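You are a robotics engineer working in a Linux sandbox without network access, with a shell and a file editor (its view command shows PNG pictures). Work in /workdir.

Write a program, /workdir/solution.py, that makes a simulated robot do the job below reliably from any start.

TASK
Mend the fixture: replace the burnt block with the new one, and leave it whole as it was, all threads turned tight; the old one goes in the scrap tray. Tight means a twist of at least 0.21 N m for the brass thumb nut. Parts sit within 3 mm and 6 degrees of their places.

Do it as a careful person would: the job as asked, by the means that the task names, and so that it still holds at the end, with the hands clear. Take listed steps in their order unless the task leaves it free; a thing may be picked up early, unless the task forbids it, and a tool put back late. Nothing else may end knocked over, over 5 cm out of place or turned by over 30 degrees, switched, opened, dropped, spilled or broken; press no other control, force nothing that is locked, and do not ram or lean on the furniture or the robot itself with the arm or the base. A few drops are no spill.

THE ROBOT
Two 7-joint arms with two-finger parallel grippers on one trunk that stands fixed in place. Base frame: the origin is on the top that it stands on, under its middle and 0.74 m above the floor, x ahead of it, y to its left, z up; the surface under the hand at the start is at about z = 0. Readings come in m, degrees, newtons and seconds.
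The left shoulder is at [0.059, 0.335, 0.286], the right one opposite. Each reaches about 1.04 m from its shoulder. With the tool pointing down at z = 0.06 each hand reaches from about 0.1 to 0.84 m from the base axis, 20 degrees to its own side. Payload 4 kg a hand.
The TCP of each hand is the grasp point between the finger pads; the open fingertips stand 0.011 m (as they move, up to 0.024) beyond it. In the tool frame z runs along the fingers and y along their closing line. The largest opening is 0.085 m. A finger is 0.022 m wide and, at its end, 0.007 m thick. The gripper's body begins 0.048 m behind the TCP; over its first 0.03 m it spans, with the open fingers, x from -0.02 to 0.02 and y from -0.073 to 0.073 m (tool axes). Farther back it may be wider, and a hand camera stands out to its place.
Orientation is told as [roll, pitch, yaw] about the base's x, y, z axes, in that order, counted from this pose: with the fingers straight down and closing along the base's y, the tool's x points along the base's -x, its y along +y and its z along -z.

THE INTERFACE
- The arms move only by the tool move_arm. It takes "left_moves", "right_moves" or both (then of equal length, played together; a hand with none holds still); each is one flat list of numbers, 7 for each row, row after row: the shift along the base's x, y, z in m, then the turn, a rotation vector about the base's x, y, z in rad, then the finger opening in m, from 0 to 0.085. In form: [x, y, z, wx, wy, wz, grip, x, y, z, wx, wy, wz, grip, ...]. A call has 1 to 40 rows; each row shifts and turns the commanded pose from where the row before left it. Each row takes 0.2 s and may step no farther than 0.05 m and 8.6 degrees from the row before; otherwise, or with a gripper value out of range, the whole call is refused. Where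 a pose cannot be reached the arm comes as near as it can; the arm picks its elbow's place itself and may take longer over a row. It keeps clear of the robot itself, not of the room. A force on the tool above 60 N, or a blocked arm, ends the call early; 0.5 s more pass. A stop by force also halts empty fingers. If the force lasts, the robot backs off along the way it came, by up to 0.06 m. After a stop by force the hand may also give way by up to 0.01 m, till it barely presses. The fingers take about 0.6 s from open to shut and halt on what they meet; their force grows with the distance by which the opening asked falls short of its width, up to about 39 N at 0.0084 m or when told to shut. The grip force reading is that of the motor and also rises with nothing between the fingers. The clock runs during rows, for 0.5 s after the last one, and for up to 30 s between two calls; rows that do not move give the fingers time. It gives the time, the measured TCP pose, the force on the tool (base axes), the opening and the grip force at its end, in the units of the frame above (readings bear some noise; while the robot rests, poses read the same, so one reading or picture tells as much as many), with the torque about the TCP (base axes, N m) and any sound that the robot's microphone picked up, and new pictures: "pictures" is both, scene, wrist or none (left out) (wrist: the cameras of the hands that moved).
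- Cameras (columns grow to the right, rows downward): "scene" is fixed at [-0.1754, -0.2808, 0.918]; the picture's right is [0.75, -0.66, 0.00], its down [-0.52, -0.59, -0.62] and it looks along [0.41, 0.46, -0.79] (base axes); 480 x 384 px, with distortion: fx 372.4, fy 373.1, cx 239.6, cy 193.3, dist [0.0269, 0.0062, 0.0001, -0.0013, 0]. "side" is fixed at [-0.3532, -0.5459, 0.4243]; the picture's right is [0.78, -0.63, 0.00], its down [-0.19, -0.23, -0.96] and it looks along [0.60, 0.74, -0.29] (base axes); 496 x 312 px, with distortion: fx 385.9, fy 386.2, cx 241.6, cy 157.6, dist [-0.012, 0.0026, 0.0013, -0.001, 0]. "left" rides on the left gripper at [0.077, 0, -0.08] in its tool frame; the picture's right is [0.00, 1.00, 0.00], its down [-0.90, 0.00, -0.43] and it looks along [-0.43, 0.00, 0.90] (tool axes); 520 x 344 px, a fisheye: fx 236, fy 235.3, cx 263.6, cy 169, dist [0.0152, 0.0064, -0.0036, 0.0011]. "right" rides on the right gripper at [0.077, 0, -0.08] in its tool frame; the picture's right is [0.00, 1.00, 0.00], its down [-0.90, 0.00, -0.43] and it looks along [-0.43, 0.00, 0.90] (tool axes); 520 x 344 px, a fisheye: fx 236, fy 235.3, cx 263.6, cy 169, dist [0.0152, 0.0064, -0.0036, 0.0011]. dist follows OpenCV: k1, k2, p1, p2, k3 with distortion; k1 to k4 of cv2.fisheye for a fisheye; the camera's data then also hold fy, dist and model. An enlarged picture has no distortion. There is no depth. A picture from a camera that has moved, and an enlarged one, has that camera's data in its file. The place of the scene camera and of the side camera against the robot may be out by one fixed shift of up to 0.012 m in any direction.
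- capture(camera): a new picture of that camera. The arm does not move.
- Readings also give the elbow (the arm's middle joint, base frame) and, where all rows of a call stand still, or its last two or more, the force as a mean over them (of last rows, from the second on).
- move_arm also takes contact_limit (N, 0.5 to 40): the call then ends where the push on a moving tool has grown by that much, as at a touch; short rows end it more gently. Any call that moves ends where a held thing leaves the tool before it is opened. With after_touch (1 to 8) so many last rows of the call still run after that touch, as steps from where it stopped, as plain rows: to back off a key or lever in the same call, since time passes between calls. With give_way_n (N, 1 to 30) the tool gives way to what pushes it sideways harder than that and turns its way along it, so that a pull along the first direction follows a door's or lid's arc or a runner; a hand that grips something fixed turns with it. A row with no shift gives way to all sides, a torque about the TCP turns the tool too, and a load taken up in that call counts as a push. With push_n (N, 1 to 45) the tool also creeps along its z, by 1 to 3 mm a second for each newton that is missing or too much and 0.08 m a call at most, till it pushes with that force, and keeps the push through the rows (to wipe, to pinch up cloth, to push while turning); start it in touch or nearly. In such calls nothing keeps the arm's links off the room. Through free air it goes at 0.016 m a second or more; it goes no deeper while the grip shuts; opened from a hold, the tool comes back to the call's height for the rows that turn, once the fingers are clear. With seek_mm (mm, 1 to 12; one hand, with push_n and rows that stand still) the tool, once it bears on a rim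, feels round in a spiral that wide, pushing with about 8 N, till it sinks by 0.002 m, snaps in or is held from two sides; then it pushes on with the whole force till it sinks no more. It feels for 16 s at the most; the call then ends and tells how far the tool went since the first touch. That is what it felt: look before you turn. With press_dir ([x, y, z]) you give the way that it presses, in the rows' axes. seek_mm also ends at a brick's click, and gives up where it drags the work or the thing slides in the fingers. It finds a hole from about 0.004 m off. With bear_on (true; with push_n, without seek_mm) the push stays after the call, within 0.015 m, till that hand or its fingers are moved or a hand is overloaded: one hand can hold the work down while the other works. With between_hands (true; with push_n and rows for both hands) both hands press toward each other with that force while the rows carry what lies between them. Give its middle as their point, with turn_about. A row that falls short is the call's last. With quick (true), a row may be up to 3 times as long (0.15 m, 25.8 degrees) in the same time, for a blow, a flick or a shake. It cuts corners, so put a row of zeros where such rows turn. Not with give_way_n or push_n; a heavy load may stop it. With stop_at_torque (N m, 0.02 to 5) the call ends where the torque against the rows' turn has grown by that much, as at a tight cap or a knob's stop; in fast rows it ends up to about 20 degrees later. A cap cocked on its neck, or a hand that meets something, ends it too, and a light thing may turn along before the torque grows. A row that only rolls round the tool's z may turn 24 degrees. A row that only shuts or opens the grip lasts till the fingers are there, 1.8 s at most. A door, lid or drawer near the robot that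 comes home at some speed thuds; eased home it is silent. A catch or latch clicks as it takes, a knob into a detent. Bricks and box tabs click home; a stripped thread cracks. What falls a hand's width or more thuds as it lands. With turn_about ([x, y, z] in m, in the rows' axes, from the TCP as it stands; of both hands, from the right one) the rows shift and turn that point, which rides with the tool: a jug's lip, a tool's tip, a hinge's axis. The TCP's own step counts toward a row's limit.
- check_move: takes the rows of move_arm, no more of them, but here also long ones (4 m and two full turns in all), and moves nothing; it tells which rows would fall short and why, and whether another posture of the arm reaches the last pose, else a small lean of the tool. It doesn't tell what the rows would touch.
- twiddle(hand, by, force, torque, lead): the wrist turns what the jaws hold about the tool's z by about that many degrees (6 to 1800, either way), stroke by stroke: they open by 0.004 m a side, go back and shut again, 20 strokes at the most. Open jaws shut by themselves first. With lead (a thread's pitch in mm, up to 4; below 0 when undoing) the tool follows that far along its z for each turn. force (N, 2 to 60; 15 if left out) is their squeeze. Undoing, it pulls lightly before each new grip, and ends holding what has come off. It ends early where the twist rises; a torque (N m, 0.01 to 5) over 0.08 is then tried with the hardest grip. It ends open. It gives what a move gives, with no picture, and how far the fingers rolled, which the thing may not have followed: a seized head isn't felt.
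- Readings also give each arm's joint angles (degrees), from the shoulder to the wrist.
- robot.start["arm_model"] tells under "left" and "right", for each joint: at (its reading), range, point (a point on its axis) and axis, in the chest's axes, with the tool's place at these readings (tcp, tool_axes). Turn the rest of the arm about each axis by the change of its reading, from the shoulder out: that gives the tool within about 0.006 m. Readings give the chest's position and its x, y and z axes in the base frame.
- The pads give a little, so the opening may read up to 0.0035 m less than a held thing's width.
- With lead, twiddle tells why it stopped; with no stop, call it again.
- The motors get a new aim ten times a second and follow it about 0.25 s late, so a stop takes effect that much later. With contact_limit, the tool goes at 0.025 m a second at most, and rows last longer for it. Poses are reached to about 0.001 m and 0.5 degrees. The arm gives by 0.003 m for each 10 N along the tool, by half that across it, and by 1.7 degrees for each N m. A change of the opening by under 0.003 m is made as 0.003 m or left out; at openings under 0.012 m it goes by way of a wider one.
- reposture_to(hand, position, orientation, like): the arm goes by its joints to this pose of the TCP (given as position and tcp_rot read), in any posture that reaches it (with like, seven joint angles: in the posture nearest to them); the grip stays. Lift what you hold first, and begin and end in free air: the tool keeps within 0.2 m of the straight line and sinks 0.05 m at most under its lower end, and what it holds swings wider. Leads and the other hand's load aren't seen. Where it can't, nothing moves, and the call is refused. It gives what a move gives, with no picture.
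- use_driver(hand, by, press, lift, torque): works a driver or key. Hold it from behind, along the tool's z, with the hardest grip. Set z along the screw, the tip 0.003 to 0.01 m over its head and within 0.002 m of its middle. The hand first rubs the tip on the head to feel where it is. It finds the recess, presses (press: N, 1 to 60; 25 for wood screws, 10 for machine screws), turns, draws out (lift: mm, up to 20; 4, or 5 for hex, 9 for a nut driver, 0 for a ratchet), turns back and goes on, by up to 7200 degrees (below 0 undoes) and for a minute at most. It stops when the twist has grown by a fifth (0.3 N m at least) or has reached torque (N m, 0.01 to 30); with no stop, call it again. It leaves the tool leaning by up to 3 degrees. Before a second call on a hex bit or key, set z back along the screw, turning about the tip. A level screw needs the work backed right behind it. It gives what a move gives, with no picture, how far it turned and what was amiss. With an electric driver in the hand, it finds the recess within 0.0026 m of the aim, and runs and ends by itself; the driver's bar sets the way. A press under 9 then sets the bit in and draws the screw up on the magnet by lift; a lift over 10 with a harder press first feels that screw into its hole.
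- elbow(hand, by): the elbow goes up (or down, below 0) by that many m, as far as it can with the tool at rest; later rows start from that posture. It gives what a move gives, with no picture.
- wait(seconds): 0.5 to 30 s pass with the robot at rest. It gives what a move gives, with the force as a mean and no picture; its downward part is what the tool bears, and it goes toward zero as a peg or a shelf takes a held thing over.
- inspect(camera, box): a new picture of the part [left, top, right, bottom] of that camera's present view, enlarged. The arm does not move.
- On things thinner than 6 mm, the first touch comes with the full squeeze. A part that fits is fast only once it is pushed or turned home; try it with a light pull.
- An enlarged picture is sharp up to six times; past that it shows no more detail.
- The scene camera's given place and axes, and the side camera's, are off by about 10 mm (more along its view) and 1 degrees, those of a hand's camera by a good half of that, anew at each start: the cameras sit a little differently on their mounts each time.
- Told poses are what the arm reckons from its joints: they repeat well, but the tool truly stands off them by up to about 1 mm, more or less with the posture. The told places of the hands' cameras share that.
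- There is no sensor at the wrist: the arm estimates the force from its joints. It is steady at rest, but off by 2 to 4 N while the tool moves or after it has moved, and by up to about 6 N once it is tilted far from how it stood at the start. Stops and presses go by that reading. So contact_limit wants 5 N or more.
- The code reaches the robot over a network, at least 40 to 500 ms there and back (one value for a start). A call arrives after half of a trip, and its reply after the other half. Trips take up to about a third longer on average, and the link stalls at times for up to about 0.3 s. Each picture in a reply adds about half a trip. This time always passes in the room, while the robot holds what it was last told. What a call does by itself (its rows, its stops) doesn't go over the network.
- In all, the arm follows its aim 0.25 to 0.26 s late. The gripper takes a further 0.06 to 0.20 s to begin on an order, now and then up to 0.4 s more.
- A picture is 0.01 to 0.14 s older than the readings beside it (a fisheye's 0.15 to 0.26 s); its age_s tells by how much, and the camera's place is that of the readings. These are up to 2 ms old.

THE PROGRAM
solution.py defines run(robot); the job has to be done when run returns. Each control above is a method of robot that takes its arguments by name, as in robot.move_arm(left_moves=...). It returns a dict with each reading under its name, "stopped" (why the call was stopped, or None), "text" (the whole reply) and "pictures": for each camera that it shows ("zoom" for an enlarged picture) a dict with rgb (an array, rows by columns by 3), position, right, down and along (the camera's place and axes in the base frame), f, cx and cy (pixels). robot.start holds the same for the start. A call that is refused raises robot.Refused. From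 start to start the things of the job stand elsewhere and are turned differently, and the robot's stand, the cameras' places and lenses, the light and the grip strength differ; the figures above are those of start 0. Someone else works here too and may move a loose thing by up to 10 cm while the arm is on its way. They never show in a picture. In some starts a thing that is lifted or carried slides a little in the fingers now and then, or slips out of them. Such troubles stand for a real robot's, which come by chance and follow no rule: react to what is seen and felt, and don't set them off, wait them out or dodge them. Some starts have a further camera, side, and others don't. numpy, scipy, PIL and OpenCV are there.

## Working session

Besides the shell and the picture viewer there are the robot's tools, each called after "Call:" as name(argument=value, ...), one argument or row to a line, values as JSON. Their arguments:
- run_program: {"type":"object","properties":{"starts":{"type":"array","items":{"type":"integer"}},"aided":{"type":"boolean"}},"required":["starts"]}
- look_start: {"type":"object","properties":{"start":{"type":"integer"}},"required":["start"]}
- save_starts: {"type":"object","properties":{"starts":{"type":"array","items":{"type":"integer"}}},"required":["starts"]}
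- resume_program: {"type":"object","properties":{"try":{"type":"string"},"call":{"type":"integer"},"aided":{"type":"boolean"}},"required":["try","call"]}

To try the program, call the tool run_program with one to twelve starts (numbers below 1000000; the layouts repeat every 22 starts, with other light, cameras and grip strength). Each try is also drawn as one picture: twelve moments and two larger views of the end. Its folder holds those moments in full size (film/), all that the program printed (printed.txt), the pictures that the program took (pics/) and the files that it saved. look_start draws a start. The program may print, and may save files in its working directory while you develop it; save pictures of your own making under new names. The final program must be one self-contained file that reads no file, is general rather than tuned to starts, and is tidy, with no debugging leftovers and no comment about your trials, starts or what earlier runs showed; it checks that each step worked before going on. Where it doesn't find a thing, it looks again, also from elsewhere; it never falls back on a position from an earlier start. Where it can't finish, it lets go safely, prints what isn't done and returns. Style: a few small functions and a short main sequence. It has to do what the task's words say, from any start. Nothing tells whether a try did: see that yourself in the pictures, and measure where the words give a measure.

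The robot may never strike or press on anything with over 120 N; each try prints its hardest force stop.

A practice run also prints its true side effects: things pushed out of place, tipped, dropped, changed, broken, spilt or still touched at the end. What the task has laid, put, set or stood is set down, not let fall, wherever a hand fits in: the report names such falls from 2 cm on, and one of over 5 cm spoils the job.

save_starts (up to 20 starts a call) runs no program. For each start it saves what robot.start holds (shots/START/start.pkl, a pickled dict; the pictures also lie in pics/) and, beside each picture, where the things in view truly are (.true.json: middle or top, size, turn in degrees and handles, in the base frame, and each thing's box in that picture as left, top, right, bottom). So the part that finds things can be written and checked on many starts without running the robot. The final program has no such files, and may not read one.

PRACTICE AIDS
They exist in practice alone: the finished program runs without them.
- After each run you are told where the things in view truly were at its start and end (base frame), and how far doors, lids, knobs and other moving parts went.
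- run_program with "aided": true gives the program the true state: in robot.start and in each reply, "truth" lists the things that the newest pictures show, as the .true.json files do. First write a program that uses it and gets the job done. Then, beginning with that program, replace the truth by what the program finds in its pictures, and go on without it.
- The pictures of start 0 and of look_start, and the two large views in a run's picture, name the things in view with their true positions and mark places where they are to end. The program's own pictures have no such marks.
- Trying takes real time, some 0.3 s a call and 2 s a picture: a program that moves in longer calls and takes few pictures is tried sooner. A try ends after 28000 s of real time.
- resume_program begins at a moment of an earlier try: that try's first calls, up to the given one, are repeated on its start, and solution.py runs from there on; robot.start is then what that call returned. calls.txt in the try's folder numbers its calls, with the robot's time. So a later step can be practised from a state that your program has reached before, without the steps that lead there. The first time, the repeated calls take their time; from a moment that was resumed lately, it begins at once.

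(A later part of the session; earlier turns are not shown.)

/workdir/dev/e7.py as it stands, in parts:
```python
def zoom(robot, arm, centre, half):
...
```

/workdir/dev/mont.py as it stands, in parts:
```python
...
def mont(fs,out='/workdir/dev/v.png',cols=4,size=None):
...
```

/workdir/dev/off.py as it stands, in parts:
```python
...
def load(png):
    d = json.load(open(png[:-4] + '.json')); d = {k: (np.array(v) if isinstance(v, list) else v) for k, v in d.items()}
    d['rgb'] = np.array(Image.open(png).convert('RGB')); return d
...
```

```bash
cd /workdir; cat dev/p3.py; cat dev/mont.py | head -20
```

```text
class Bench:
    """A map of the bench top: where it is bare, and how high things stand on it."""
    CELL, CORNER, SHAPE = 0.0025, np.array([-0.25, -0.9]), (300, 760)

    def __init__(self):
        self.places = (self.CORNER + grid(*map(np.arange, self.SHAPE)) * self.CELL).reshape(*self.SHAPE, 2)
        self.bare, self.parts, self.kept, (x, y) = np.zeros(self.SHAPE, bool), [], [], self.places.transpose(2, 0, 1)
        # Nothing passes over the arms' feet or the mast, and the hand is wary of coming near them.
        self.tall = np.any([self.distance(foot - [back, 0]) < 0.049 for foot in FEET for back in (0, 0.03)], 0) | ((x < 0.031) & (abs(y) < 0.031))
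        # The arms' shoulders and the furniture on the wall overhang the bench.
        self.ceiling = np.select([np.minimum(*map(self.distance, FEET)) < 0.062, x > 0.38], [0.23, 0.28], 9)
        self.fixed = np.select([self.tall | (x < 0.065) & (abs(y) < 0.025), self.distance([0, 0]) < 0.055], [0.12, 0.07])

    def distance(self, place):
        return norm(self.places - place, axis=-1)

    def cells(self, points):
        index = ((points[..., :2] - self.CORNER) / self.CELL).round().astype(int).clip(0, np.array(self.SHAPE) - 1)
        return index[..., 0], index[..., 1]

    def from_above(self, view, image, z):
        pixels = view.project(np.c_[self.places.reshape(-1, 2), np.broadcast_to(z, self.SHAPE).ravel()])
        return np.nan_to_num(view.sample(image, pixels.reshape(*self.SHAPE, 2)))

    def widened(self, image, margin):
        return cv2.dilate(np.float32(image), cv2.getStructuringElement(cv2.MORPH_ELLIPSE, (2 * round(margin / self.CELL) + 1,) * 2))

    def cover(self, points, margin=0.0):
        """The cells under these points' convex hull."""
        cover = np.zeros(self.SHAPE, np.uint8)
        cv2.fillConvexPoly(cover, cv2.convexHull(np.int32(np.c_[self.cells(points)[::-1]])), 1)
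        return self.widened(cover, margin) > 0

    def note_bare(self, view):
        """Adds the wide, smooth stretches of the bench's colour in this picture."""
        light = np.log(cv2.GaussianBlur(view.rgb.mean(2), (0, 0), 0.8) + 6)
        smooth = self.from_above(view, np.float32((view.classes['bench'] > 0.5) & (np.hypot(*np.gradient(light)) < 0.035)), 0) > 0.5
        rays = self.places - view.camera[:2, 3]
        for foot in FEET - view.camera[:2, 3]:
            smooth &= norm(rays * (rays @ foot / (rays ** 2).sum(-1)).clip(0, 1)[..., None] - foot, axis=-1) > 0.05
        labels, count = ndimage.label(ndimage.binary_opening(smooth, iterations=2))
        each = np.arange(count + 1)
        likeness = ndimage.mean(self.from_above(view, view.classes['bench'], 0), labels, each)  # Walls and paper are a little off.
        self.bare |= ((np.bincount(labels.ravel()) * self.CELL ** 2 > 0.015) & (likeness > 1.7) & (each > 0))[labels]

    def note_strangers(self, eyes):
        """Takes all else that isn't bare, or hidden by a part, for a thing that stands the higher the wider it is."""
        known = np.zeros(self.SHAPE, bool)
        for points in (part.points() for part in self.parts):
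            eye = min(eyes, key=lambda eye: norm(eye - points[0]))
            known |= self.cover(np.vstack([points, eye + (points - eye) * eye[2] / (eye[2] - points[:, 2:])]), 0.03)
        height = 0.02 + 3 * ndimage.distance_transform_edt(~self.bare) * self.CELL
        behind_stand = abs(self.places[..., 0] + 0.06) < 0.06
        self.fixed = np.maximum(self.fixed, np.select([self.bare | known, behind_stand], [0, height.clip(0, 0.05)], height))
        y, top = self.places[..., 1], np.r_[self.places[self.bare, 1], -0.4, 0.4]
        self.ceiling[(y < top.min()) | (y > top.max())] = -1  # Shelves may stand right at the bench's ends.

    def tops(self, parts):
        """How high these parts stand, cell by cell."""
        tops = np.zeros(self.SHAPE)
        for part in parts:
            cover = self.cover(part.points()) * part.points()[:, 2].max()
            if 'tray' in part.name:
                cover[ndimage.binary_erosion(cover, iterations=2)] = 0.004
            tops = np.maximum(tops, cover)
        return tops

    def update(self, without=None, margin=0.01, caution=1):
        """Maps how high all but this part and the held ones stand, with a margin and with a wider one.
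        With less caution, things that are not of the job count as lower."""
        tops = self.tops(part for part in self.parts if part is not without and not isinstance(part.on, Arm))
        self.heights = np.maximum(self.widened(np.maximum(tops, caution * self.fixed) * ~self.tall, margin), self.tall)
        self.wary = np.maximum(self.widened(np.maximum(tops, self.fixed), 0.01), self.widened(self.tall, 0.038))

    def room(self, points, headroom=0.0):
        """How far these points, as a group, stand above what lies under them; -1 if they meet an overhang."""
        cells, z = self.cells(points), points[..., 2]
        return np.where(z + headroom > self.ceiling[cells], -1, z - self.heights[cells]).min(-1)

    def near(self, points):
        """The share of these points that come near something."""
        return (points[..., 2] < self.wary[self.cells(points)]).mean(-1)

    def ways_out(self, part):
        """The short shifts that take the part farthest from overhangs and from all that stands higher than its underside, the best first."""
        free, ways = (self.heights < part.points()[:, 2].min() + 0.006) & (self.ceiling > 1), circle(0.04, 0, 16)
        room = ndimage.distance_transform_edt(free) - ndimage.distance_transform_edt(~free)
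        return ways[np.argsort(-sum(room[self.cells(placed(part.frame, part.solid) + share * ways[:, None])].min(1) for share in (0.5, 1)))[:7]]

    def spots(self, part, lie):
        """Frames on bare bench where the part lies that way, well away from all else and from where it is, the nearest first."""
        taken = [other.points() for other in self.parts if other is not part] + [points for width, points in self.kept if width != part.width]
        taken = np.any([self.cover(points, 0.015) for points in taken], 0)
        room = ndimage.distance_transform_edt(self.bare & ~taken & (self.fixed == 0) & (self.places[..., 0] > -0.07)) * self.CELL
        places = self.places[::7, ::7][((room > part.width / 2 + 0.012) & (self.places[..., 0] < 0.32))[::7, ::7]]
        spots = shift(*places.T[..., None], yaw=np.arange(0, 6.28, np.pi / (8 if part.round else 12))).reshape(-1, 4, 4) @ lie
        spots = spots[(room[self.cells(placed(spots, part.solid))].min(-1) > 0.012) & (apart(spots, part.frame) > 0.015)]
        return spots[np.argsort(apart(spots, part.frame))]

    def search(self, views, part, lie, where=True, level=None):
        """The score and frame with which the part and its riders stand out best in these cells, on that level or else on what lies there."""
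        mean = lambda image, kernel: cv2.filter2D(np.float32(image), -1, np.float32(kernel / kernel.sum()))
        shown = lambda colour, z: np.mean([self.from_above(view, view.classes[colour].clip(0, 1), z) for view in views], 0)
        group = [(part, np.eye(4))] + [(rider, rider.local) for rider in self.parts if rider.on is part and rider.colour in ('blue', 'yellow')]
        others = [other for other in self.parts if part not in (other, other.on) and not other.lost]
        tops, found = self.tops(others) * (part.seat is not None), []
        floor = tops if level is None else np.full(self.SHAPE, level)
        trust = where * (self.places[..., 0] < 0.39) * np.select([self.fixed == 0, self.fixed < 0.07], [1, 0.6])
        for other in others:
            if other.colour == part.colour:
                trust[self.cover(other.points(), 0.005)] = 0
            elif other.colour == 'brown' and part.colour == 'black':  # The scorch is black, too.
                trust[self.cover(other.points(), 0.005)] *= 0.45
        colours = [shown(one.colour, floor + lie[2, 3] + at[2, 3]) * trust for one, at in group]
        bare = np.maximum(shown('bench', 0), tops > 0)
        for turned in shift(yaw=np.arange(0, 0.1 if part.round and abs(lie[2, 2]) > 0.9 else np.pi, 0.1)) @ lie:
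            shapes = [self.cover(placed(turned @ at, one.corners) + [*self.places[64, 64], 0])[:129, :129] for one, at in group]
            bands = [self.widened(shape, 0.03) - self.widened(shape, 0.012) for shape in shapes]
            score = np.mean([mean(colour, shape) - mean(colour, band) for colour, shape, band in zip(colours, shapes, bands)], 0)
            score *= np.sqrt(mean(bare, bands[0]).clip(0.1))
            found.append((score.max(), shift(*self.places.reshape(-1, 2)[score.argmax()], floor.flat[score.argmax()]) @ turned))
        return best(found)
import sys
from PIL import Image, ImageDraw
def mont(fs,out='/workdir/dev/v.png',cols=4,size=None):
    ims=[Image.open(f).convert('RGB') for f in fs]
    if size: ims=[im.resize((size,int(size*im.size[1]/im.size[0])),Image.LANCZOS) for im in ims]
    w=max(i.size[0] for i in ims); h=max(i.size[1] for i in ims)
    cols=min(cols,len(ims))
    M=Image.new('RGB',(w*cols,h*((len(ims)+cols-1)//cols)))
    for i,im in enumerate(ims):
        ImageDraw.Draw(im).text((3,3),fs[i].split('/')[-1],fill=(255,255,0))
        M.paste(im,((i%cols)*w,(i//cols)*h))
    M.save(out)
if __name__=='__main__':
    mont(sys.argv[3:],cols=int(sys.argv[1]),size=int(sys.argv[2]) or None)
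```

```bash
cd /workdir; python3 - <<'EOF'
import sys,glob,re; sys.path.insert(0,'dev')
from mont import mont
fs=[]
for s in (245,248,249,251):
    d=f'runs/041_start{s}/pics/'
    allp=sorted(glob.glob(d+'*.png'),key=lambda f:int(f.split('/')[-1].split('_')[0]))
    wide=[i for i,f in enumerate(allp) if 'zoom' not in f and int(f.split('/')[-1].split('_')[0])>20]
    for i in wide[::3]:
        fs+= [allp[i-2],allp[i-1],allp[i+3],allp[i+5]]
print(len(fs)); mont(fs,cols=8,size=200)
EOF
```

```text
28
```

View /workdir/dev/v.png

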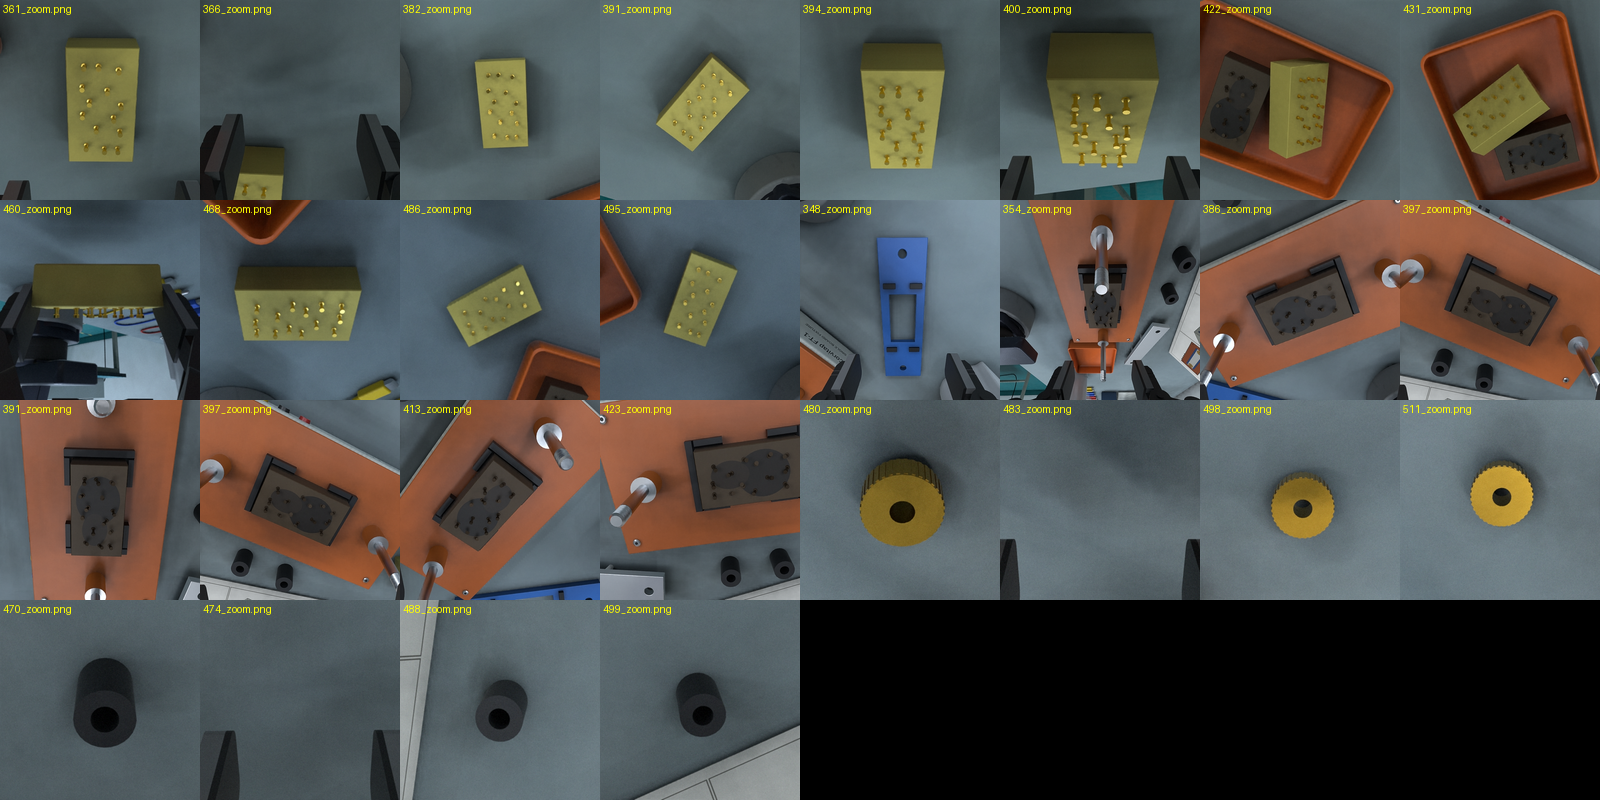

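```bash
cd /workdir; python3 - <<'EOF'
import sys,glob,json,numpy as np,cv2
from PIL import Image, ImageDraw
# rectify zoom pictures that look at the blocks, in each block's own true frame at the start
true={242:((0.059,-0.102,-37),(0.22,0.25,-114)),243:((0.022,-0.139,172),(0.212,-0.045,-87)),247:((0.022,-0.127,79),(0.243,0.041,-105)),248:((-0.038,-0.107,103),(0.187,0.057,-93)),252:((-0.012,-0.132,168),(0.202,-0.086,107))}
def rect(f,x,y,yaw,z):
    j=json.load(open(f[:-4]+'.json')); R=np.array([j['right'],j['down'],j['along']]); c,s=np.cos(np.radians(yaw)),np.sin(np.radians(yaw))
    u,v=np.meshgrid(np.linspace(-.048,.048,320),np.linspace(.03,-.03,200)); P=np.stack([x+c*u-s*v,y+s*u+c*v,0*u+z],-1)
    L=(P-j['position'])@R.T
    if L[...,2].min()<0.03: return None
    m=(L[...,:2]/L[...,2:]*j['f']+[j['cx'],j['cy']]).astype(np.float32); im=np.array(Image.open(f).convert('RGB'))
    if m.min()<-60 or m.max()>im.shape[0]+60: return None
    return cv2.remap(im,m,None,cv2.INTER_LINEAR), j['f']/L[100,160,2]
rows=[]
for s,(n,b) in true.items():
    fs=sorted(glob.glob(f'runs/041_start{s}/pics/*zoom.png'),key=lambda f:int(f.split('/')[-1].split('_')[0])); col=[]
    for (x,y,yaw),z,test in ((n,0.026,lambda c:c[0]>1.4*c[2] and c[1]>1.35*c[2]),(b,0.078,lambda c:c.max()<95 and c[2]<c[0]*1.1)):
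        got=None
        for f in fs:
            r=rect(f,x,y,yaw,z)
            if r is not None and test(np.median(r[0][60:140,70:250].reshape(-1,3),0)) and r[1]>2500: got=r[0]; break
        col.append(np.zeros((200,320,3),np.uint8) if got is None else np.clip(got*(1.3 if z<.05 else 2.2),0,255).astype(np.uint8))
    rows.append(np.vstack(col))
Image.fromarray(np.hstack(rows)).save('dev/v.png')
EOF
```

```text
(no output)
```

View /workdir/dev/v.png

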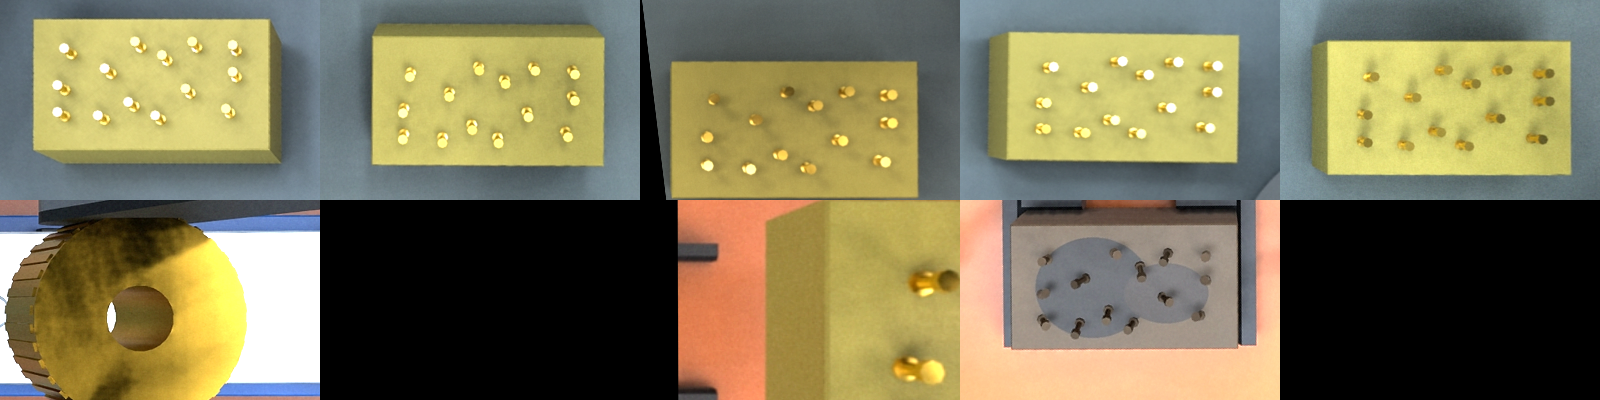

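Call:
run_program(
  starts=[254,255,256,257,258,259,260,261,262,263,277,281],
)

```text
start 254: the program ran to its end; ended at 1653 s after 675 calls; force stops 0; side effects: none; picture: runs/042_start254/film.png
truly, at the start (base frame, m): fixture base middle [0.196, 0.114, 0.071], turned -101.0 degrees; new block middle [0.011, -0.134, 0.015], turned 63.0 degrees; blue nest plate middle [0.196, 0.114, 0.083], turned -101.0 degrees; black spacer middle [0.21, 0.188, 0.1], turned -101.0 degrees; black spacer middle [0.182, 0.04, 0.1], turned -101.0 degrees; press bar middle [0.196, 0.114, 0.112], turned -101.0 degrees; brass thumb nut middle [0.21, 0.188, 0.133], turned -101.0 degrees; brass thumb nut middle [0.182, 0.04, 0.133], turned -101.0 degrees; burnt block middle [0.196, 0.114, 0.067], turned -101.0 degrees; scrap tray top [0.185, -0.16, 0.004], turned -90.0 degrees; bottom second small parts cabinet drawer middle [0.515, -0.002, 0.339], slid to 0.0 (shut 0.0, open 0.125); third second small parts cabinet drawer middle [0.515, -0.002, 0.412], slid to 0.0 (shut 0.0, open 0.125); bottom third small parts cabinet drawer middle [0.515, -0.099, 0.339], slid to 0.0 (shut 0.0, open 0.125); third third small parts cabinet drawer middle [0.515, -0.099, 0.412], slid to 0.0 (shut 0.0, open 0.125); bottom left small parts cabinet drawer middle [0.515, 0.095, 0.339], slid to 0.0 (shut 0.0, open 0.125); third left small parts cabinet drawer middle [0.515, 0.095, 0.412], slid to 0.0 (shut 0.0, open 0.125)
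truly, at the end (base frame, m): fixture base middle [0.196, 0.114, 0.071], turned -101.0 degrees; new block middle [0.196, 0.115, 0.067], turned -101.0 degrees; blue nest plate middle [0.196, 0.114, 0.083], turned -101.0 degrees; black spacer middle [0.209, 0.188, 0.1], turned 64.0 degrees; black spacer middle [0.182, 0.04, 0.1], turned -125.0 degrees; press bar middle [0.196, 0.114, 0.112], turned -100.0 degrees; brass thumb nut middle [0.21, 0.188, 0.133], turned 178.0 degrees; brass thumb nut middle [0.182, 0.041, 0.133], turned 132.0 degrees; burnt block middle [0.184, -0.129, 0.019], turned -180.0 degrees; scrap tray top [0.185, -0.16, 0.004], turned -90.0 degrees; top right small parts cabinet drawer middle [0.515, -0.196, 0.558], slid to 0.0 (shut 0.0, open 0.125); second right small parts cabinet drawer middle [0.515, -0.196, 0.485], slid to 0.0 (shut 0.0, open 0.125); top third small parts cabinet drawer middle [0.515, -0.099, 0.558], slid to 0.0 (shut 0.0, open 0.125); top left small parts cabinet drawer middle [0.515, 0.095, 0.558], slid to 0.0 (shut 0.0, open 0.125); third right small parts cabinet drawer middle [0.515, -0.196, 0.412], slid to 0.0 (shut 0.0, open 0.125); second third small parts cabinet drawer middle [0.515, -0.099, 0.485], slid to 0.0 (shut 0.0, open 0.125)
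truly, parts that move: bottom second small parts cabinet drawer slides from 0 (shut) to 125 (open) mm: 0 at the start, 0 to 0 on the way, 0 at the end; third second small parts cabinet drawer slides from 0 (shut) to 125 (open) mm: 0 at the start, 0 to 0 on the way, 0 at the end; bottom third small parts cabinet drawer slides from 0 (shut) to 125 (open) mm: 0 at the start, 0 to 0 on the way, 0 at the end; third third small parts cabinet drawer slides from 0 (shut) to 125 (open) mm: 0 at the start, 0 to 0 on the way, 0 at the end; bottom left small parts cabinet drawer slides from 0 (shut) to 125 (open) mm: 0 at the start, 0 to 0 on the way, 0 at the end; third left small parts cabinet drawer slides from 0 (shut) to 125 (open) mm: 0 at the start, 0 to 0 on the way, 0 at the end; second second small parts cabinet drawer slides from 0 (shut) to 125 (open) mm: 0 at the start, 0 to 0 on the way, 0 at the end; second right small parts cabinet drawer slides from 0 (shut) to 125 (open) mm: 0 at the start, 0 to 0 on the way, 0 at the end

start 255: the program ran to its end; ended at 1624 s after 657 calls; force stops 0; side effects: none; picture: runs/042_start255/film.png
truly, at the start (base frame, m): fixture base middle [0.219, 0.119, 0.071], turned -80.0 degrees; new block middle [0.104, -0.185, 0.015], turned -103.0 degrees; blue nest plate middle [0.219, 0.119, 0.083], turned -80.0 degrees; black spacer middle [0.205, 0.192, 0.1], turned -80.0 degrees; black spacer middle [0.232, 0.045, 0.1], turned -80.0 degrees; press bar middle [0.219, 0.119, 0.112], turned -80.0 degrees; brass thumb nut middle [0.205, 0.192, 0.133], turned -80.0 degrees; brass thumb nut middle [0.232, 0.045, 0.133], turned -80.0 degrees; burnt block middle [0.219, 0.119, 0.067], turned -80.0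 degrees; scrap tray top [0.235, -0.21, 0.004], turned -90.0 degrees; third second small parts cabinet drawer middle [0.565, -0.051, 0.412], slid to 0.0 (shut 0.0, open 0.125); bottom second small parts cabinet drawer middle [0.565, -0.051, 0.339], slid to 0.0 (shut 0.0, open 0.125); third left small parts cabinet drawer middle [0.565, 0.046, 0.412], slid to 0.0 (shut 0.0, open 0.125); bottom left small parts cabinet drawer middle [0.565, 0.046, 0.339], slid to 0.0 (shut 0.0, open 0.125); second second small parts cabinet drawer middle [0.565, -0.051, 0.485], slid to 0.0 (shut 0.0, open 0.125); third third small parts cabinet drawer middle [0.565, -0.148, 0.412], slid to 0.0 (shut 0.0, open 0.125)
truly, at the end (base frame, m): fixture base middle [0.219, 0.119, 0.071], turned -79.0 degrees; new block middle [0.218, 0.119, 0.067], turned -79.0 degrees; blue nest plate middle [0.219, 0.119, 0.083], turned -80.0 degrees; black spacer middle [0.205, 0.192, 0.1], turned -57.0 degrees; black spacer middle [0.232, 0.045, 0.1], turned -85.0 degrees; press bar middle [0.218, 0.119, 0.112], turned -79.0 degrees; brass thumb nut middle [0.205, 0.192, 0.133], turned 173.0 degrees; brass thumb nut middle [0.232, 0.045, 0.133], turned 177.0 degrees; burnt block middle [0.234, -0.179, 0.019], turned 180.0 degrees; scrap tray top [0.235, -0.21, 0.004], turned -90.0 degrees; top right small parts cabinet drawer middle [0.565, -0.245, 0.558], slid to 0.0 (shut 0.0, open 0.125); second right small parts cabinet drawer middle [0.565, -0.245, 0.485], slid to 0.0 (shut 0.0, open 0.125); top third small parts cabinet drawer middle [0.565, -0.148, 0.558], slid to 0.0 (shut 0.0, open 0.125); second third small parts cabinet drawer middle [0.565, -0.148, 0.485], slid to 0.0 (shut 0.0, open 0.125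); third right small parts cabinet drawer middle [0.565, -0.245, 0.412], slid to 0.0 (shut 0.0, open 0.125); top second small parts cabinet drawer middle [0.565, -0.051, 0.558], slid to 0.0 (shut 0.0, open 0.125)
truly, parts that move: third second small parts cabinet drawer slides from 0 (shut) to 125 (open) mm: 0 at the start, 0 to 0 on the way, 0 at the end; bottom second small parts cabinet drawer slides from 0 (shut) to 125 (open) mm: 0 at the start, 0 to 0 on the way, 0 at the end; third left small parts cabinet drawer slides from 0 (shut) to 125 (open) mm: 0 at the start, 0 to 0 on the way, 0 at the end; bottom left small parts cabinet drawer slides from 0 (shut) to 125 (open) mm: 0 at the start, 0 to 0 on the way, 0 at the end; second second small parts cabinet drawer slides from 0 (shut) to 125 (open) mm: 0 at the start, 0 to 0 on the way, 0 at the end; third third small parts cabinet drawer slides from 0 (shut) to 125 (open) mm: 0 at the start, 0 to 0 on the way, 0 at the end; second right small parts cabinet drawer slides from 0 (shut) to 125 (open) mm: 0 at the start, 0 to 0 on the way, 0 at the end; third right small parts cabinet drawer slides from 0 (shut) to 125 (open) mm: 0 at the start, 0 to 0 on the way, 0 at the end

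start 256: the program ran to its end; ended at 1444 s after 558 calls; force stops 0; side effects: none; picture: runs/042_start256/film.png
truly, at the start (base frame, m): fixture base middle [0.252, 0.059, 0.071], turned -77.0 degrees; new block middle [0.059, -0.139, 0.015], turned 133.0 degrees; blue nest plate middle [0.252, 0.059, 0.083], turned -77.0 degrees; black spacer middle [0.234, 0.132, 0.1], turned -77.0 degrees; black spacer middle [0.269, -0.014, 0.1], turned -77.0 degrees; press bar middle [0.252, 0.059, 0.112], turned -77.0 degrees; brass thumb nut middle [0.234, 0.132, 0.133], turned -77.0 degrees; brass thumb nut middle [0.269, -0.014, 0.133], turned -77.0 degrees; burnt block middle [0.252, 0.059, 0.067], turned -77.0 degrees; scrap tray top [0.235, -0.31, 0.004], turned -90.0 degrees; third second small parts cabinet drawer middle [0.565, -0.152, 0.412], slid to 0.0 (shut 0.0, open 0.125); bottom second small parts cabinet drawer middle [0.565, -0.152, 0.339], slid to 0.0 (shut 0.0, open 0.125); third left small parts cabinet drawer middle [0.565, -0.055, 0.412], slid to 0.0 (shut 0.0, open 0.125); second second small parts cabinet drawer middle [0.565, -0.152, 0.485], slid to 0.0 (shut 0.0, open 0.125); bottom left small parts cabinet drawer middle [0.565, -0.055, 0.339], slid to 0.0 (shut 0.0, open 0.125); second left small parts cabinet drawer middle [0.565, -0.055, 0.485], slid to 0.0 (shut 0.0, open 0.125)
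truly, at the end (base frame, m): fixture base middle [0.252, 0.059, 0.071], turned -77.0 degrees; new block middle [0.252, 0.059, 0.067], turned 103.0 degrees; blue nest plate middle [0.252, 0.059, 0.083], turned -77.0 degrees; black spacer middle [0.234, 0.132, 0.1], turned -75.0 degrees; black spacer middle [0.269, -0.014, 0.1], turned -153.0 degrees; press bar middle [0.251, 0.059, 0.112], turned -77.0 degrees; brass thumb nut middle [0.234, 0.132, 0.133], turned -49.0 degrees; brass thumb nut middle [0.269, -0.014, 0.133], turned 133.0 degrees; burnt block middle [0.236, -0.295, 0.019], turned -90.0 degrees; scrap tray top [0.235, -0.31, 0.004], turned -90.0 degrees; top right small parts cabinet drawer middle [0.565, -0.346, 0.558], slid to 0.0 (shut 0.0, open 0.125); top third small parts cabinet drawer middle [0.565, -0.249, 0.558], slid to 0.0 (shut 0.0, open 0.125); second right small parts cabinet drawer middle [0.565, -0.346, 0.485], slid to 0.0 (shut 0.0, open 0.125); second third small parts cabinet drawer middle [0.565, -0.249, 0.485], slid to 0.0 (shut 0.0, open 0.125); top second small parts cabinet drawer middle [0.565, -0.152, 0.558], slid to 0.0 (shut 0.0, open 0.125); second second small parts cabinet drawer middle [0.565, -0.152, 0.485], slid to 0.0 (shut 0.0, open 0.125)
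truly, parts that move: third second small parts cabinet drawer slides from 0 (shut) to 125 (open) mm: 0 at the start, 0 to 0 on the way, 0 at the end; bottom second small parts cabinet drawer slides from 0 (shut) to 125 (open) mm: 0 at the start, 0 to 0 on the way, 0 at the end; third left small parts cabinet drawer slides from 0 (shut) to 125 (open) mm: 0 at the start, 0 to 0 on the way, 0 at the end; second second small parts cabinet drawer slides from 0 (shut) to 125 (open) mm: 0 at the start, 0 to 0 on the way, 0 at the end; bottom left small parts cabinet drawer slides from 0 (shut) to 125 (open) mm: 0 at the start, 0 to 0 on the way, 0 at the end; second left small parts cabinet drawer slides from 0 (shut) to 125 (open) mm: 0 at the start, 0 to 0 on the way, 0 at the end; second right small parts cabinet drawer slides from 0 (shut) to 125 (open) mm: 0 at the start, 0 to 0 on the way, 0 at the end; third right small parts cabinet drawer slides from 0 (shut) to 125 (open) mm: 0 at the start, 0 to 0 on the way, 0 at the end

start 257: the program ran to its end; ended at 1864 s after 770 calls; force stops 0; side effects: none; picture: runs/042_start257/film.png
truly, at the start (base frame, m): fixture base middle [0.175, 0.144, 0.071], turned -49.0 degrees; new block middle [0.066, -0.198, 0.015], turned -117.0 degrees; blue nest plate middle [0.175, 0.144, 0.083], turned -49.0 degrees; black spacer middle [0.125, 0.2, 0.1], turned -49.0 degrees; black spacer middle [0.224, 0.087, 0.1], turned -49.0 degrees; press bar middle [0.175, 0.144, 0.112], turned -49.0 degrees; brass thumb nut middle [0.125, 0.2, 0.133], turned -49.0 degrees; brass thumb nut middle [0.224, 0.087, 0.133], turned -49.0 degrees; burnt block middle [0.175, 0.144, 0.067], turned -49.0 degrees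; scrap tray top [0.22, -0.121, 0.004], turned 69.0 degrees; bottom left small parts cabinet drawer middle [0.565, 0.045, 0.339], slid to 0.0 (shut 0.0, open 0.125); third left small parts cabinet drawer middle [0.565, 0.045, 0.412], slid to 0.0 (shut 0.0, open 0.125); bottom second small parts cabinet drawer middle [0.565, -0.052, 0.339], slid to 0.0 (shut 0.0, open 0.125); third second small parts cabinet drawer middle [0.565, -0.052, 0.412], slid to 0.0 (shut 0.0, open 0.125); second left small parts cabinet drawer middle [0.565, 0.045, 0.485], slid to 0.0 (shut 0.0, open 0.125); leaflet middle [0.452, 0.077, 0.133], turned -94.0 degrees
truly, at the end (base frame, m): fixture base middle [0.175, 0.144, 0.071], turned -49.0 degrees; new block middle [0.174, 0.144, 0.067], turned -49.0 degrees; blue nest plate middle [0.174, 0.144, 0.083], turned -49.0 degrees; black spacer middle [0.126, 0.2, 0.1], turned -93.0 degrees; black spacer middle [0.224, 0.087, 0.1], turned -52.0 degrees; press bar middle [0.174, 0.144, 0.112], turned -49.0 degrees; brass thumb nut middle [0.125, 0.2, 0.133], turned 138.0 degrees; brass thumb nut middle [0.224, 0.087, 0.133], turned 146.0 degrees; burnt block middle [0.231, -0.093, 0.019], turned -21.0 degrees; scrap tray top [0.22, -0.121, 0.004], turned 69.0 degrees; top right small parts cabinet drawer middle [0.565, -0.246, 0.558], slid to 0.0 (shut 0.0, open 0.125); second right small parts cabinet drawer middle [0.565, -0.246, 0.485], slid to 0.0 (shut 0.0, open 0.125); top third small parts cabinet drawer middle [0.565, -0.149, 0.558], slid to 0.0 (shut 0.0, open 0.125); second third small parts cabinet drawer middle [0.565, -0.149, 0.485], slid to 0.0 (shut 0.0, open 0.125); third right small parts cabinet drawer middle [0.565, -0.246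, 0.412], slid to 0.0 (shut 0.0, open 0.125); top second small parts cabinet drawer middle [0.565, -0.052, 0.558], slid to 0.0 (shut 0.0, open 0.125)
truly, parts that move: bottom left small parts cabinet drawer slides from 0 (shut) to 125 (open) mm: 0 at the start, 0 to 0 on the way, 0 at the end; third left small parts cabinet drawer slides from 0 (shut) to 125 (open) mm: 0 at the start, 0 to 0 on the way, 0 at the end; bottom second small parts cabinet drawer slides from 0 (shut) to 125 (open) mm: 0 at the start, 0 to 0 on the way, 0 at the end; third second small parts cabinet drawer slides from 0 (shut) to 125 (open) mm: 0 at the start, 0 to 0 on the way, 0 at the end; second left small parts cabinet drawer slides from 0 (shut) to 125 (open) mm: 0 at the start, 0 to 0 on the way, 0 at the end; second right small parts cabinet drawer slides from 0 (shut) to 125 (open) mm: 0 at the start, 0 to 0 on the way, 0 at the end; third right small parts cabinet drawer slides from 0 (shut) to 125 (open) mm: 0 at the start, 0 to 0 on the way, 0 at the end; bottom right small parts cabinet drawer slides from 0 (shut) to 125 (open) mm: 0 at the start, 0 to 0 on the way, 0 at the end

start 258: the program ran to its end; ended at 1969 s after 929 calls; force stops 0; side effects: none; picture: runs/042_start258/film.png
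truly, at the start (base frame, m): fixture base middle [0.156, 0.146, 0.071], turned -96.0 degrees; new block middle [0.01, -0.199, 0.015], turned -84.0 degrees; blue nest plate middle [0.156, 0.146, 0.083], turned -96.0 degrees; black spacer middle [0.165, 0.22, 0.1], turned -96.0 degrees; black spacer middle [0.148, 0.071, 0.1], turned -96.0 degrees; press bar middle [0.156, 0.146, 0.112], turned -96.0 degrees; brass thumb nut middle [0.165, 0.22, 0.133], turned -96.0 degrees; brass thumb nut middle [0.148, 0.071, 0.133], turned -96.0 degrees; burnt block middle [0.156, 0.146, 0.067], turned -96.0 degrees; scrap tray top [0.277, -0.117, 0.004], turned -94.0 degrees; bottom left small parts cabinet drawer middle [0.565, -0.055, 0.339], slid to 0.0 (shut 0.0, open 0.125); third left small parts cabinet drawer middle [0.565, -0.055, 0.412], slid to 0.0 (shut 0.0, open 0.125); second left small parts cabinet drawer middle [0.565, -0.055, 0.485], slid to 0.0 (shut 0.0, open 0.125); bottom second small parts cabinet drawer middle [0.565, -0.152, 0.339], slid to 0.0 (shut 0.0, open 0.125); third second small parts cabinet drawer middle [0.565, -0.152, 0.412], slid to 0.0 (shut 0.0, open 0.125); top left small parts cabinet drawer middle [0.565, -0.055, 0.558], slid to 0.0 (shut 0.0, open 0.125)
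truly, at the end (base frame, m): fixture base middle [0.156, 0.146, 0.071], turned -96.0 degrees; new block middle [0.156, 0.147, 0.067], turned 84.0 degrees; blue nest plate middle [0.156, 0.146, 0.083], turned -96.0 degrees; black spacer middle [0.163, 0.221, 0.1], turned 121.0 degrees; black spacer middle [0.148, 0.072, 0.1], turned -83.0 degrees; press bar middle [0.155, 0.146, 0.112], turned -96.0 degrees; brass thumb nut middle [0.164, 0.221, 0.133], turned 159.0 degrees; brass thumb nut middle [0.148, 0.072, 0.133], turned -78.0 degrees; burnt block middle [0.278, -0.103, 0.019], turned -124.0 degrees; scrap tray top [0.277, -0.117, 0.004], turned -94.0 degrees; top right small parts cabinet drawer middle [0.565, -0.346, 0.558], slid to 0.0 (shut 0.0, open 0.125); top third small parts cabinet drawer middle [0.565, -0.249, 0.558], slid to 0.0 (shut 0.0, open 0.125); second right small parts cabinet drawer middle [0.565, -0.346, 0.485], slid to 0.0 (shut 0.0, open 0.125); second third small parts cabinet drawer middle [0.565, -0.249, 0.485], slid to 0.0 (shut 0.0, open 0.125); top second small parts cabinet drawer middle [0.565, -0.152, 0.558], slid to 0.0 (shut 0.0, open 0.125); second second small parts cabinet drawer middle [0.565, -0.152, 0.485], slid to 0.0 (shut 0.0, open 0.125)
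truly, parts that move: bottom left small parts cabinet drawer slides from 0 (shut) to 125 (open) mm: 0 at the start, 0 to 0 on the way, 0 at the end; third left small parts cabinet drawer slides from 0 (shut) to 125 (open) mm: 0 at the start, 0 to 0 on the way, 0 at the end; second left small parts cabinet drawer slides from 0 (shut) to 125 (open) mm: 0 at the start, 0 to 0 on the way, 0 at the end; bottom second small parts cabinet drawer slides from 0 (shut) to 125 (open) mm: 0 at the start, 0 to 0 on the way, 0 at the end; third second small parts cabinet drawer slides from 0 (shut) to 125 (open) mm: 0 at the start, 0 to 0 on the way, 0 at the end; top left small parts cabinet drawer slides from 0 (shut) to 125 (open) mm: 0 at the start, 0 to 0 on the way, 0 at the end; second right small parts cabinet drawer slides from 0 (shut) to 125 (open) mm: 0 at the start, 0 to 0 on the way, 0 at the end; third right small parts cabinet drawer slides from 0 (shut) to 125 (open) mm: 0 at the start, 0 to 0 on the way, 0 at the end

start 259: the program ran to its end; ended at 1453 s after 606 calls; force stops 0; side effects: none; picture: runs/042_start259/film.png
truly, at the start (base frame, m): fixture base middle [0.216, 0.128, 0.071], turned -109.0 degrees; new block middle [0.077, -0.214, 0.015], turned -135.0 degrees; blue nest plate middle [0.216, 0.128, 0.083], turned -109.0 degrees; black spacer middle [0.24, 0.199, 0.1], turned -109.0 degrees; black spacer middle [0.192, 0.057, 0.1], turned -109.0 degrees; press bar middle [0.216, 0.128, 0.112], turned -109.0 degrees; brass thumb nut middle [0.24, 0.199, 0.133], turned -109.0 degrees; brass thumb nut middle [0.192, 0.057, 0.133], turned -109.0 degrees; burnt block middle [0.216, 0.128, 0.067], turned -109.0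 degrees; scrap tray top [0.235, -0.21, 0.004], turned -90.0 degrees; bottom second small parts cabinet drawer middle [0.565, -0.052, 0.339], slid to 0.0 (shut 0.0, open 0.125); third second small parts cabinet drawer middle [0.565, -0.052, 0.412], slid to 0.0 (shut 0.0, open 0.125); bottom third small parts cabinet drawer middle [0.565, -0.149, 0.339], slid to 0.0 (shut 0.0, open 0.125); third third small parts cabinet drawer middle [0.565, -0.149, 0.412], slid to 0.0 (shut 0.0, open 0.125); second second small parts cabinet drawer middle [0.565, -0.052, 0.485], slid to 0.0 (shut 0.0, open 0.125); bottom left small parts cabinet drawer middle [0.565, 0.045, 0.339], slid to 0.0 (shut 0.0, open 0.125)
truly, at the end (base frame, m): fixture base middle [0.216, 0.128, 0.071], turned -109.0 degrees; new block middle [0.216, 0.128, 0.067], turned -108.0 degrees; blue nest plate middle [0.216, 0.128, 0.083], turned -109.0 degrees; black spacer middle [0.24, 0.199, 0.1], turned -77.0 degrees; black spacer middle [0.192, 0.056, 0.1], turned -110.0 degrees; press bar middle [0.216, 0.128, 0.112], turned -109.0 degrees; brass thumb nut middle [0.24, 0.199, 0.133], turned 169.0 degrees; brass thumb nut middle [0.192, 0.057, 0.133], turned 146.0 degrees; burnt block middle [0.235, -0.18, 0.019], turned -180.0 degrees; scrap tray top [0.235, -0.21, 0.004], turned -90.0 degrees; top right small parts cabinet drawer middle [0.565, -0.246, 0.558], slid to 0.0 (shut 0.0, open 0.125); second right small parts cabinet drawer middle [0.565, -0.246, 0.485], slid to 0.0 (shut 0.0, open 0.125); top third small parts cabinet drawer middle [0.565, -0.149, 0.558], slid to 0.0 (shut 0.0, open 0.125); second third small parts cabinet drawer middle [0.565, -0.149, 0.485], slid to 0.0 (shut 0.0,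 open 0.125); third right small parts cabinet drawer middle [0.565, -0.246, 0.412], slid to 0.0 (shut 0.0, open 0.125); top second small parts cabinet drawer middle [0.565, -0.052, 0.558], slid to 0.0 (shut 0.0, open 0.125)
truly, parts that move: bottom second small parts cabinet drawer slides from 0 (shut) to 125 (open) mm: 0 at the start, 0 to 0 on the way, 0 at the end; third second small parts cabinet drawer slides from 0 (shut) to 125 (open) mm: 0 at the start, 0 to 0 on the way, 0 at the end; bottom third small parts cabinet drawer slides from 0 (shut) to 125 (open) mm: 0 at the start, 0 to 0 on the way, 0 at the end; third third small parts cabinet drawer slides from 0 (shut) to 125 (open) mm: 0 at the start, 0 to 0 on the way, 0 at the end; second second small parts cabinet drawer slides from 0 (shut) to 125 (open) mm: 0 at the start, 0 to 0 on the way, 0 at the end; bottom left small parts cabinet drawer slides from 0 (shut) to 125 (open) mm: 0 at the start, 0 to 0 on the way, 0 at the end; second right small parts cabinet drawer slides from 0 (shut) to 125 (open) mm: 0 at the start, 0 to 0 on the way, 0 at the end; third right small parts cabinet drawer slides from 0 (shut) to 125 (open) mm: 0 at the start, 0 to 0 on the way, 0 at the end

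start 260: the program ran to its end; ended at 1685 s after 651 calls; force stops 0; side effects: none; picture: runs/042_start260/film.png
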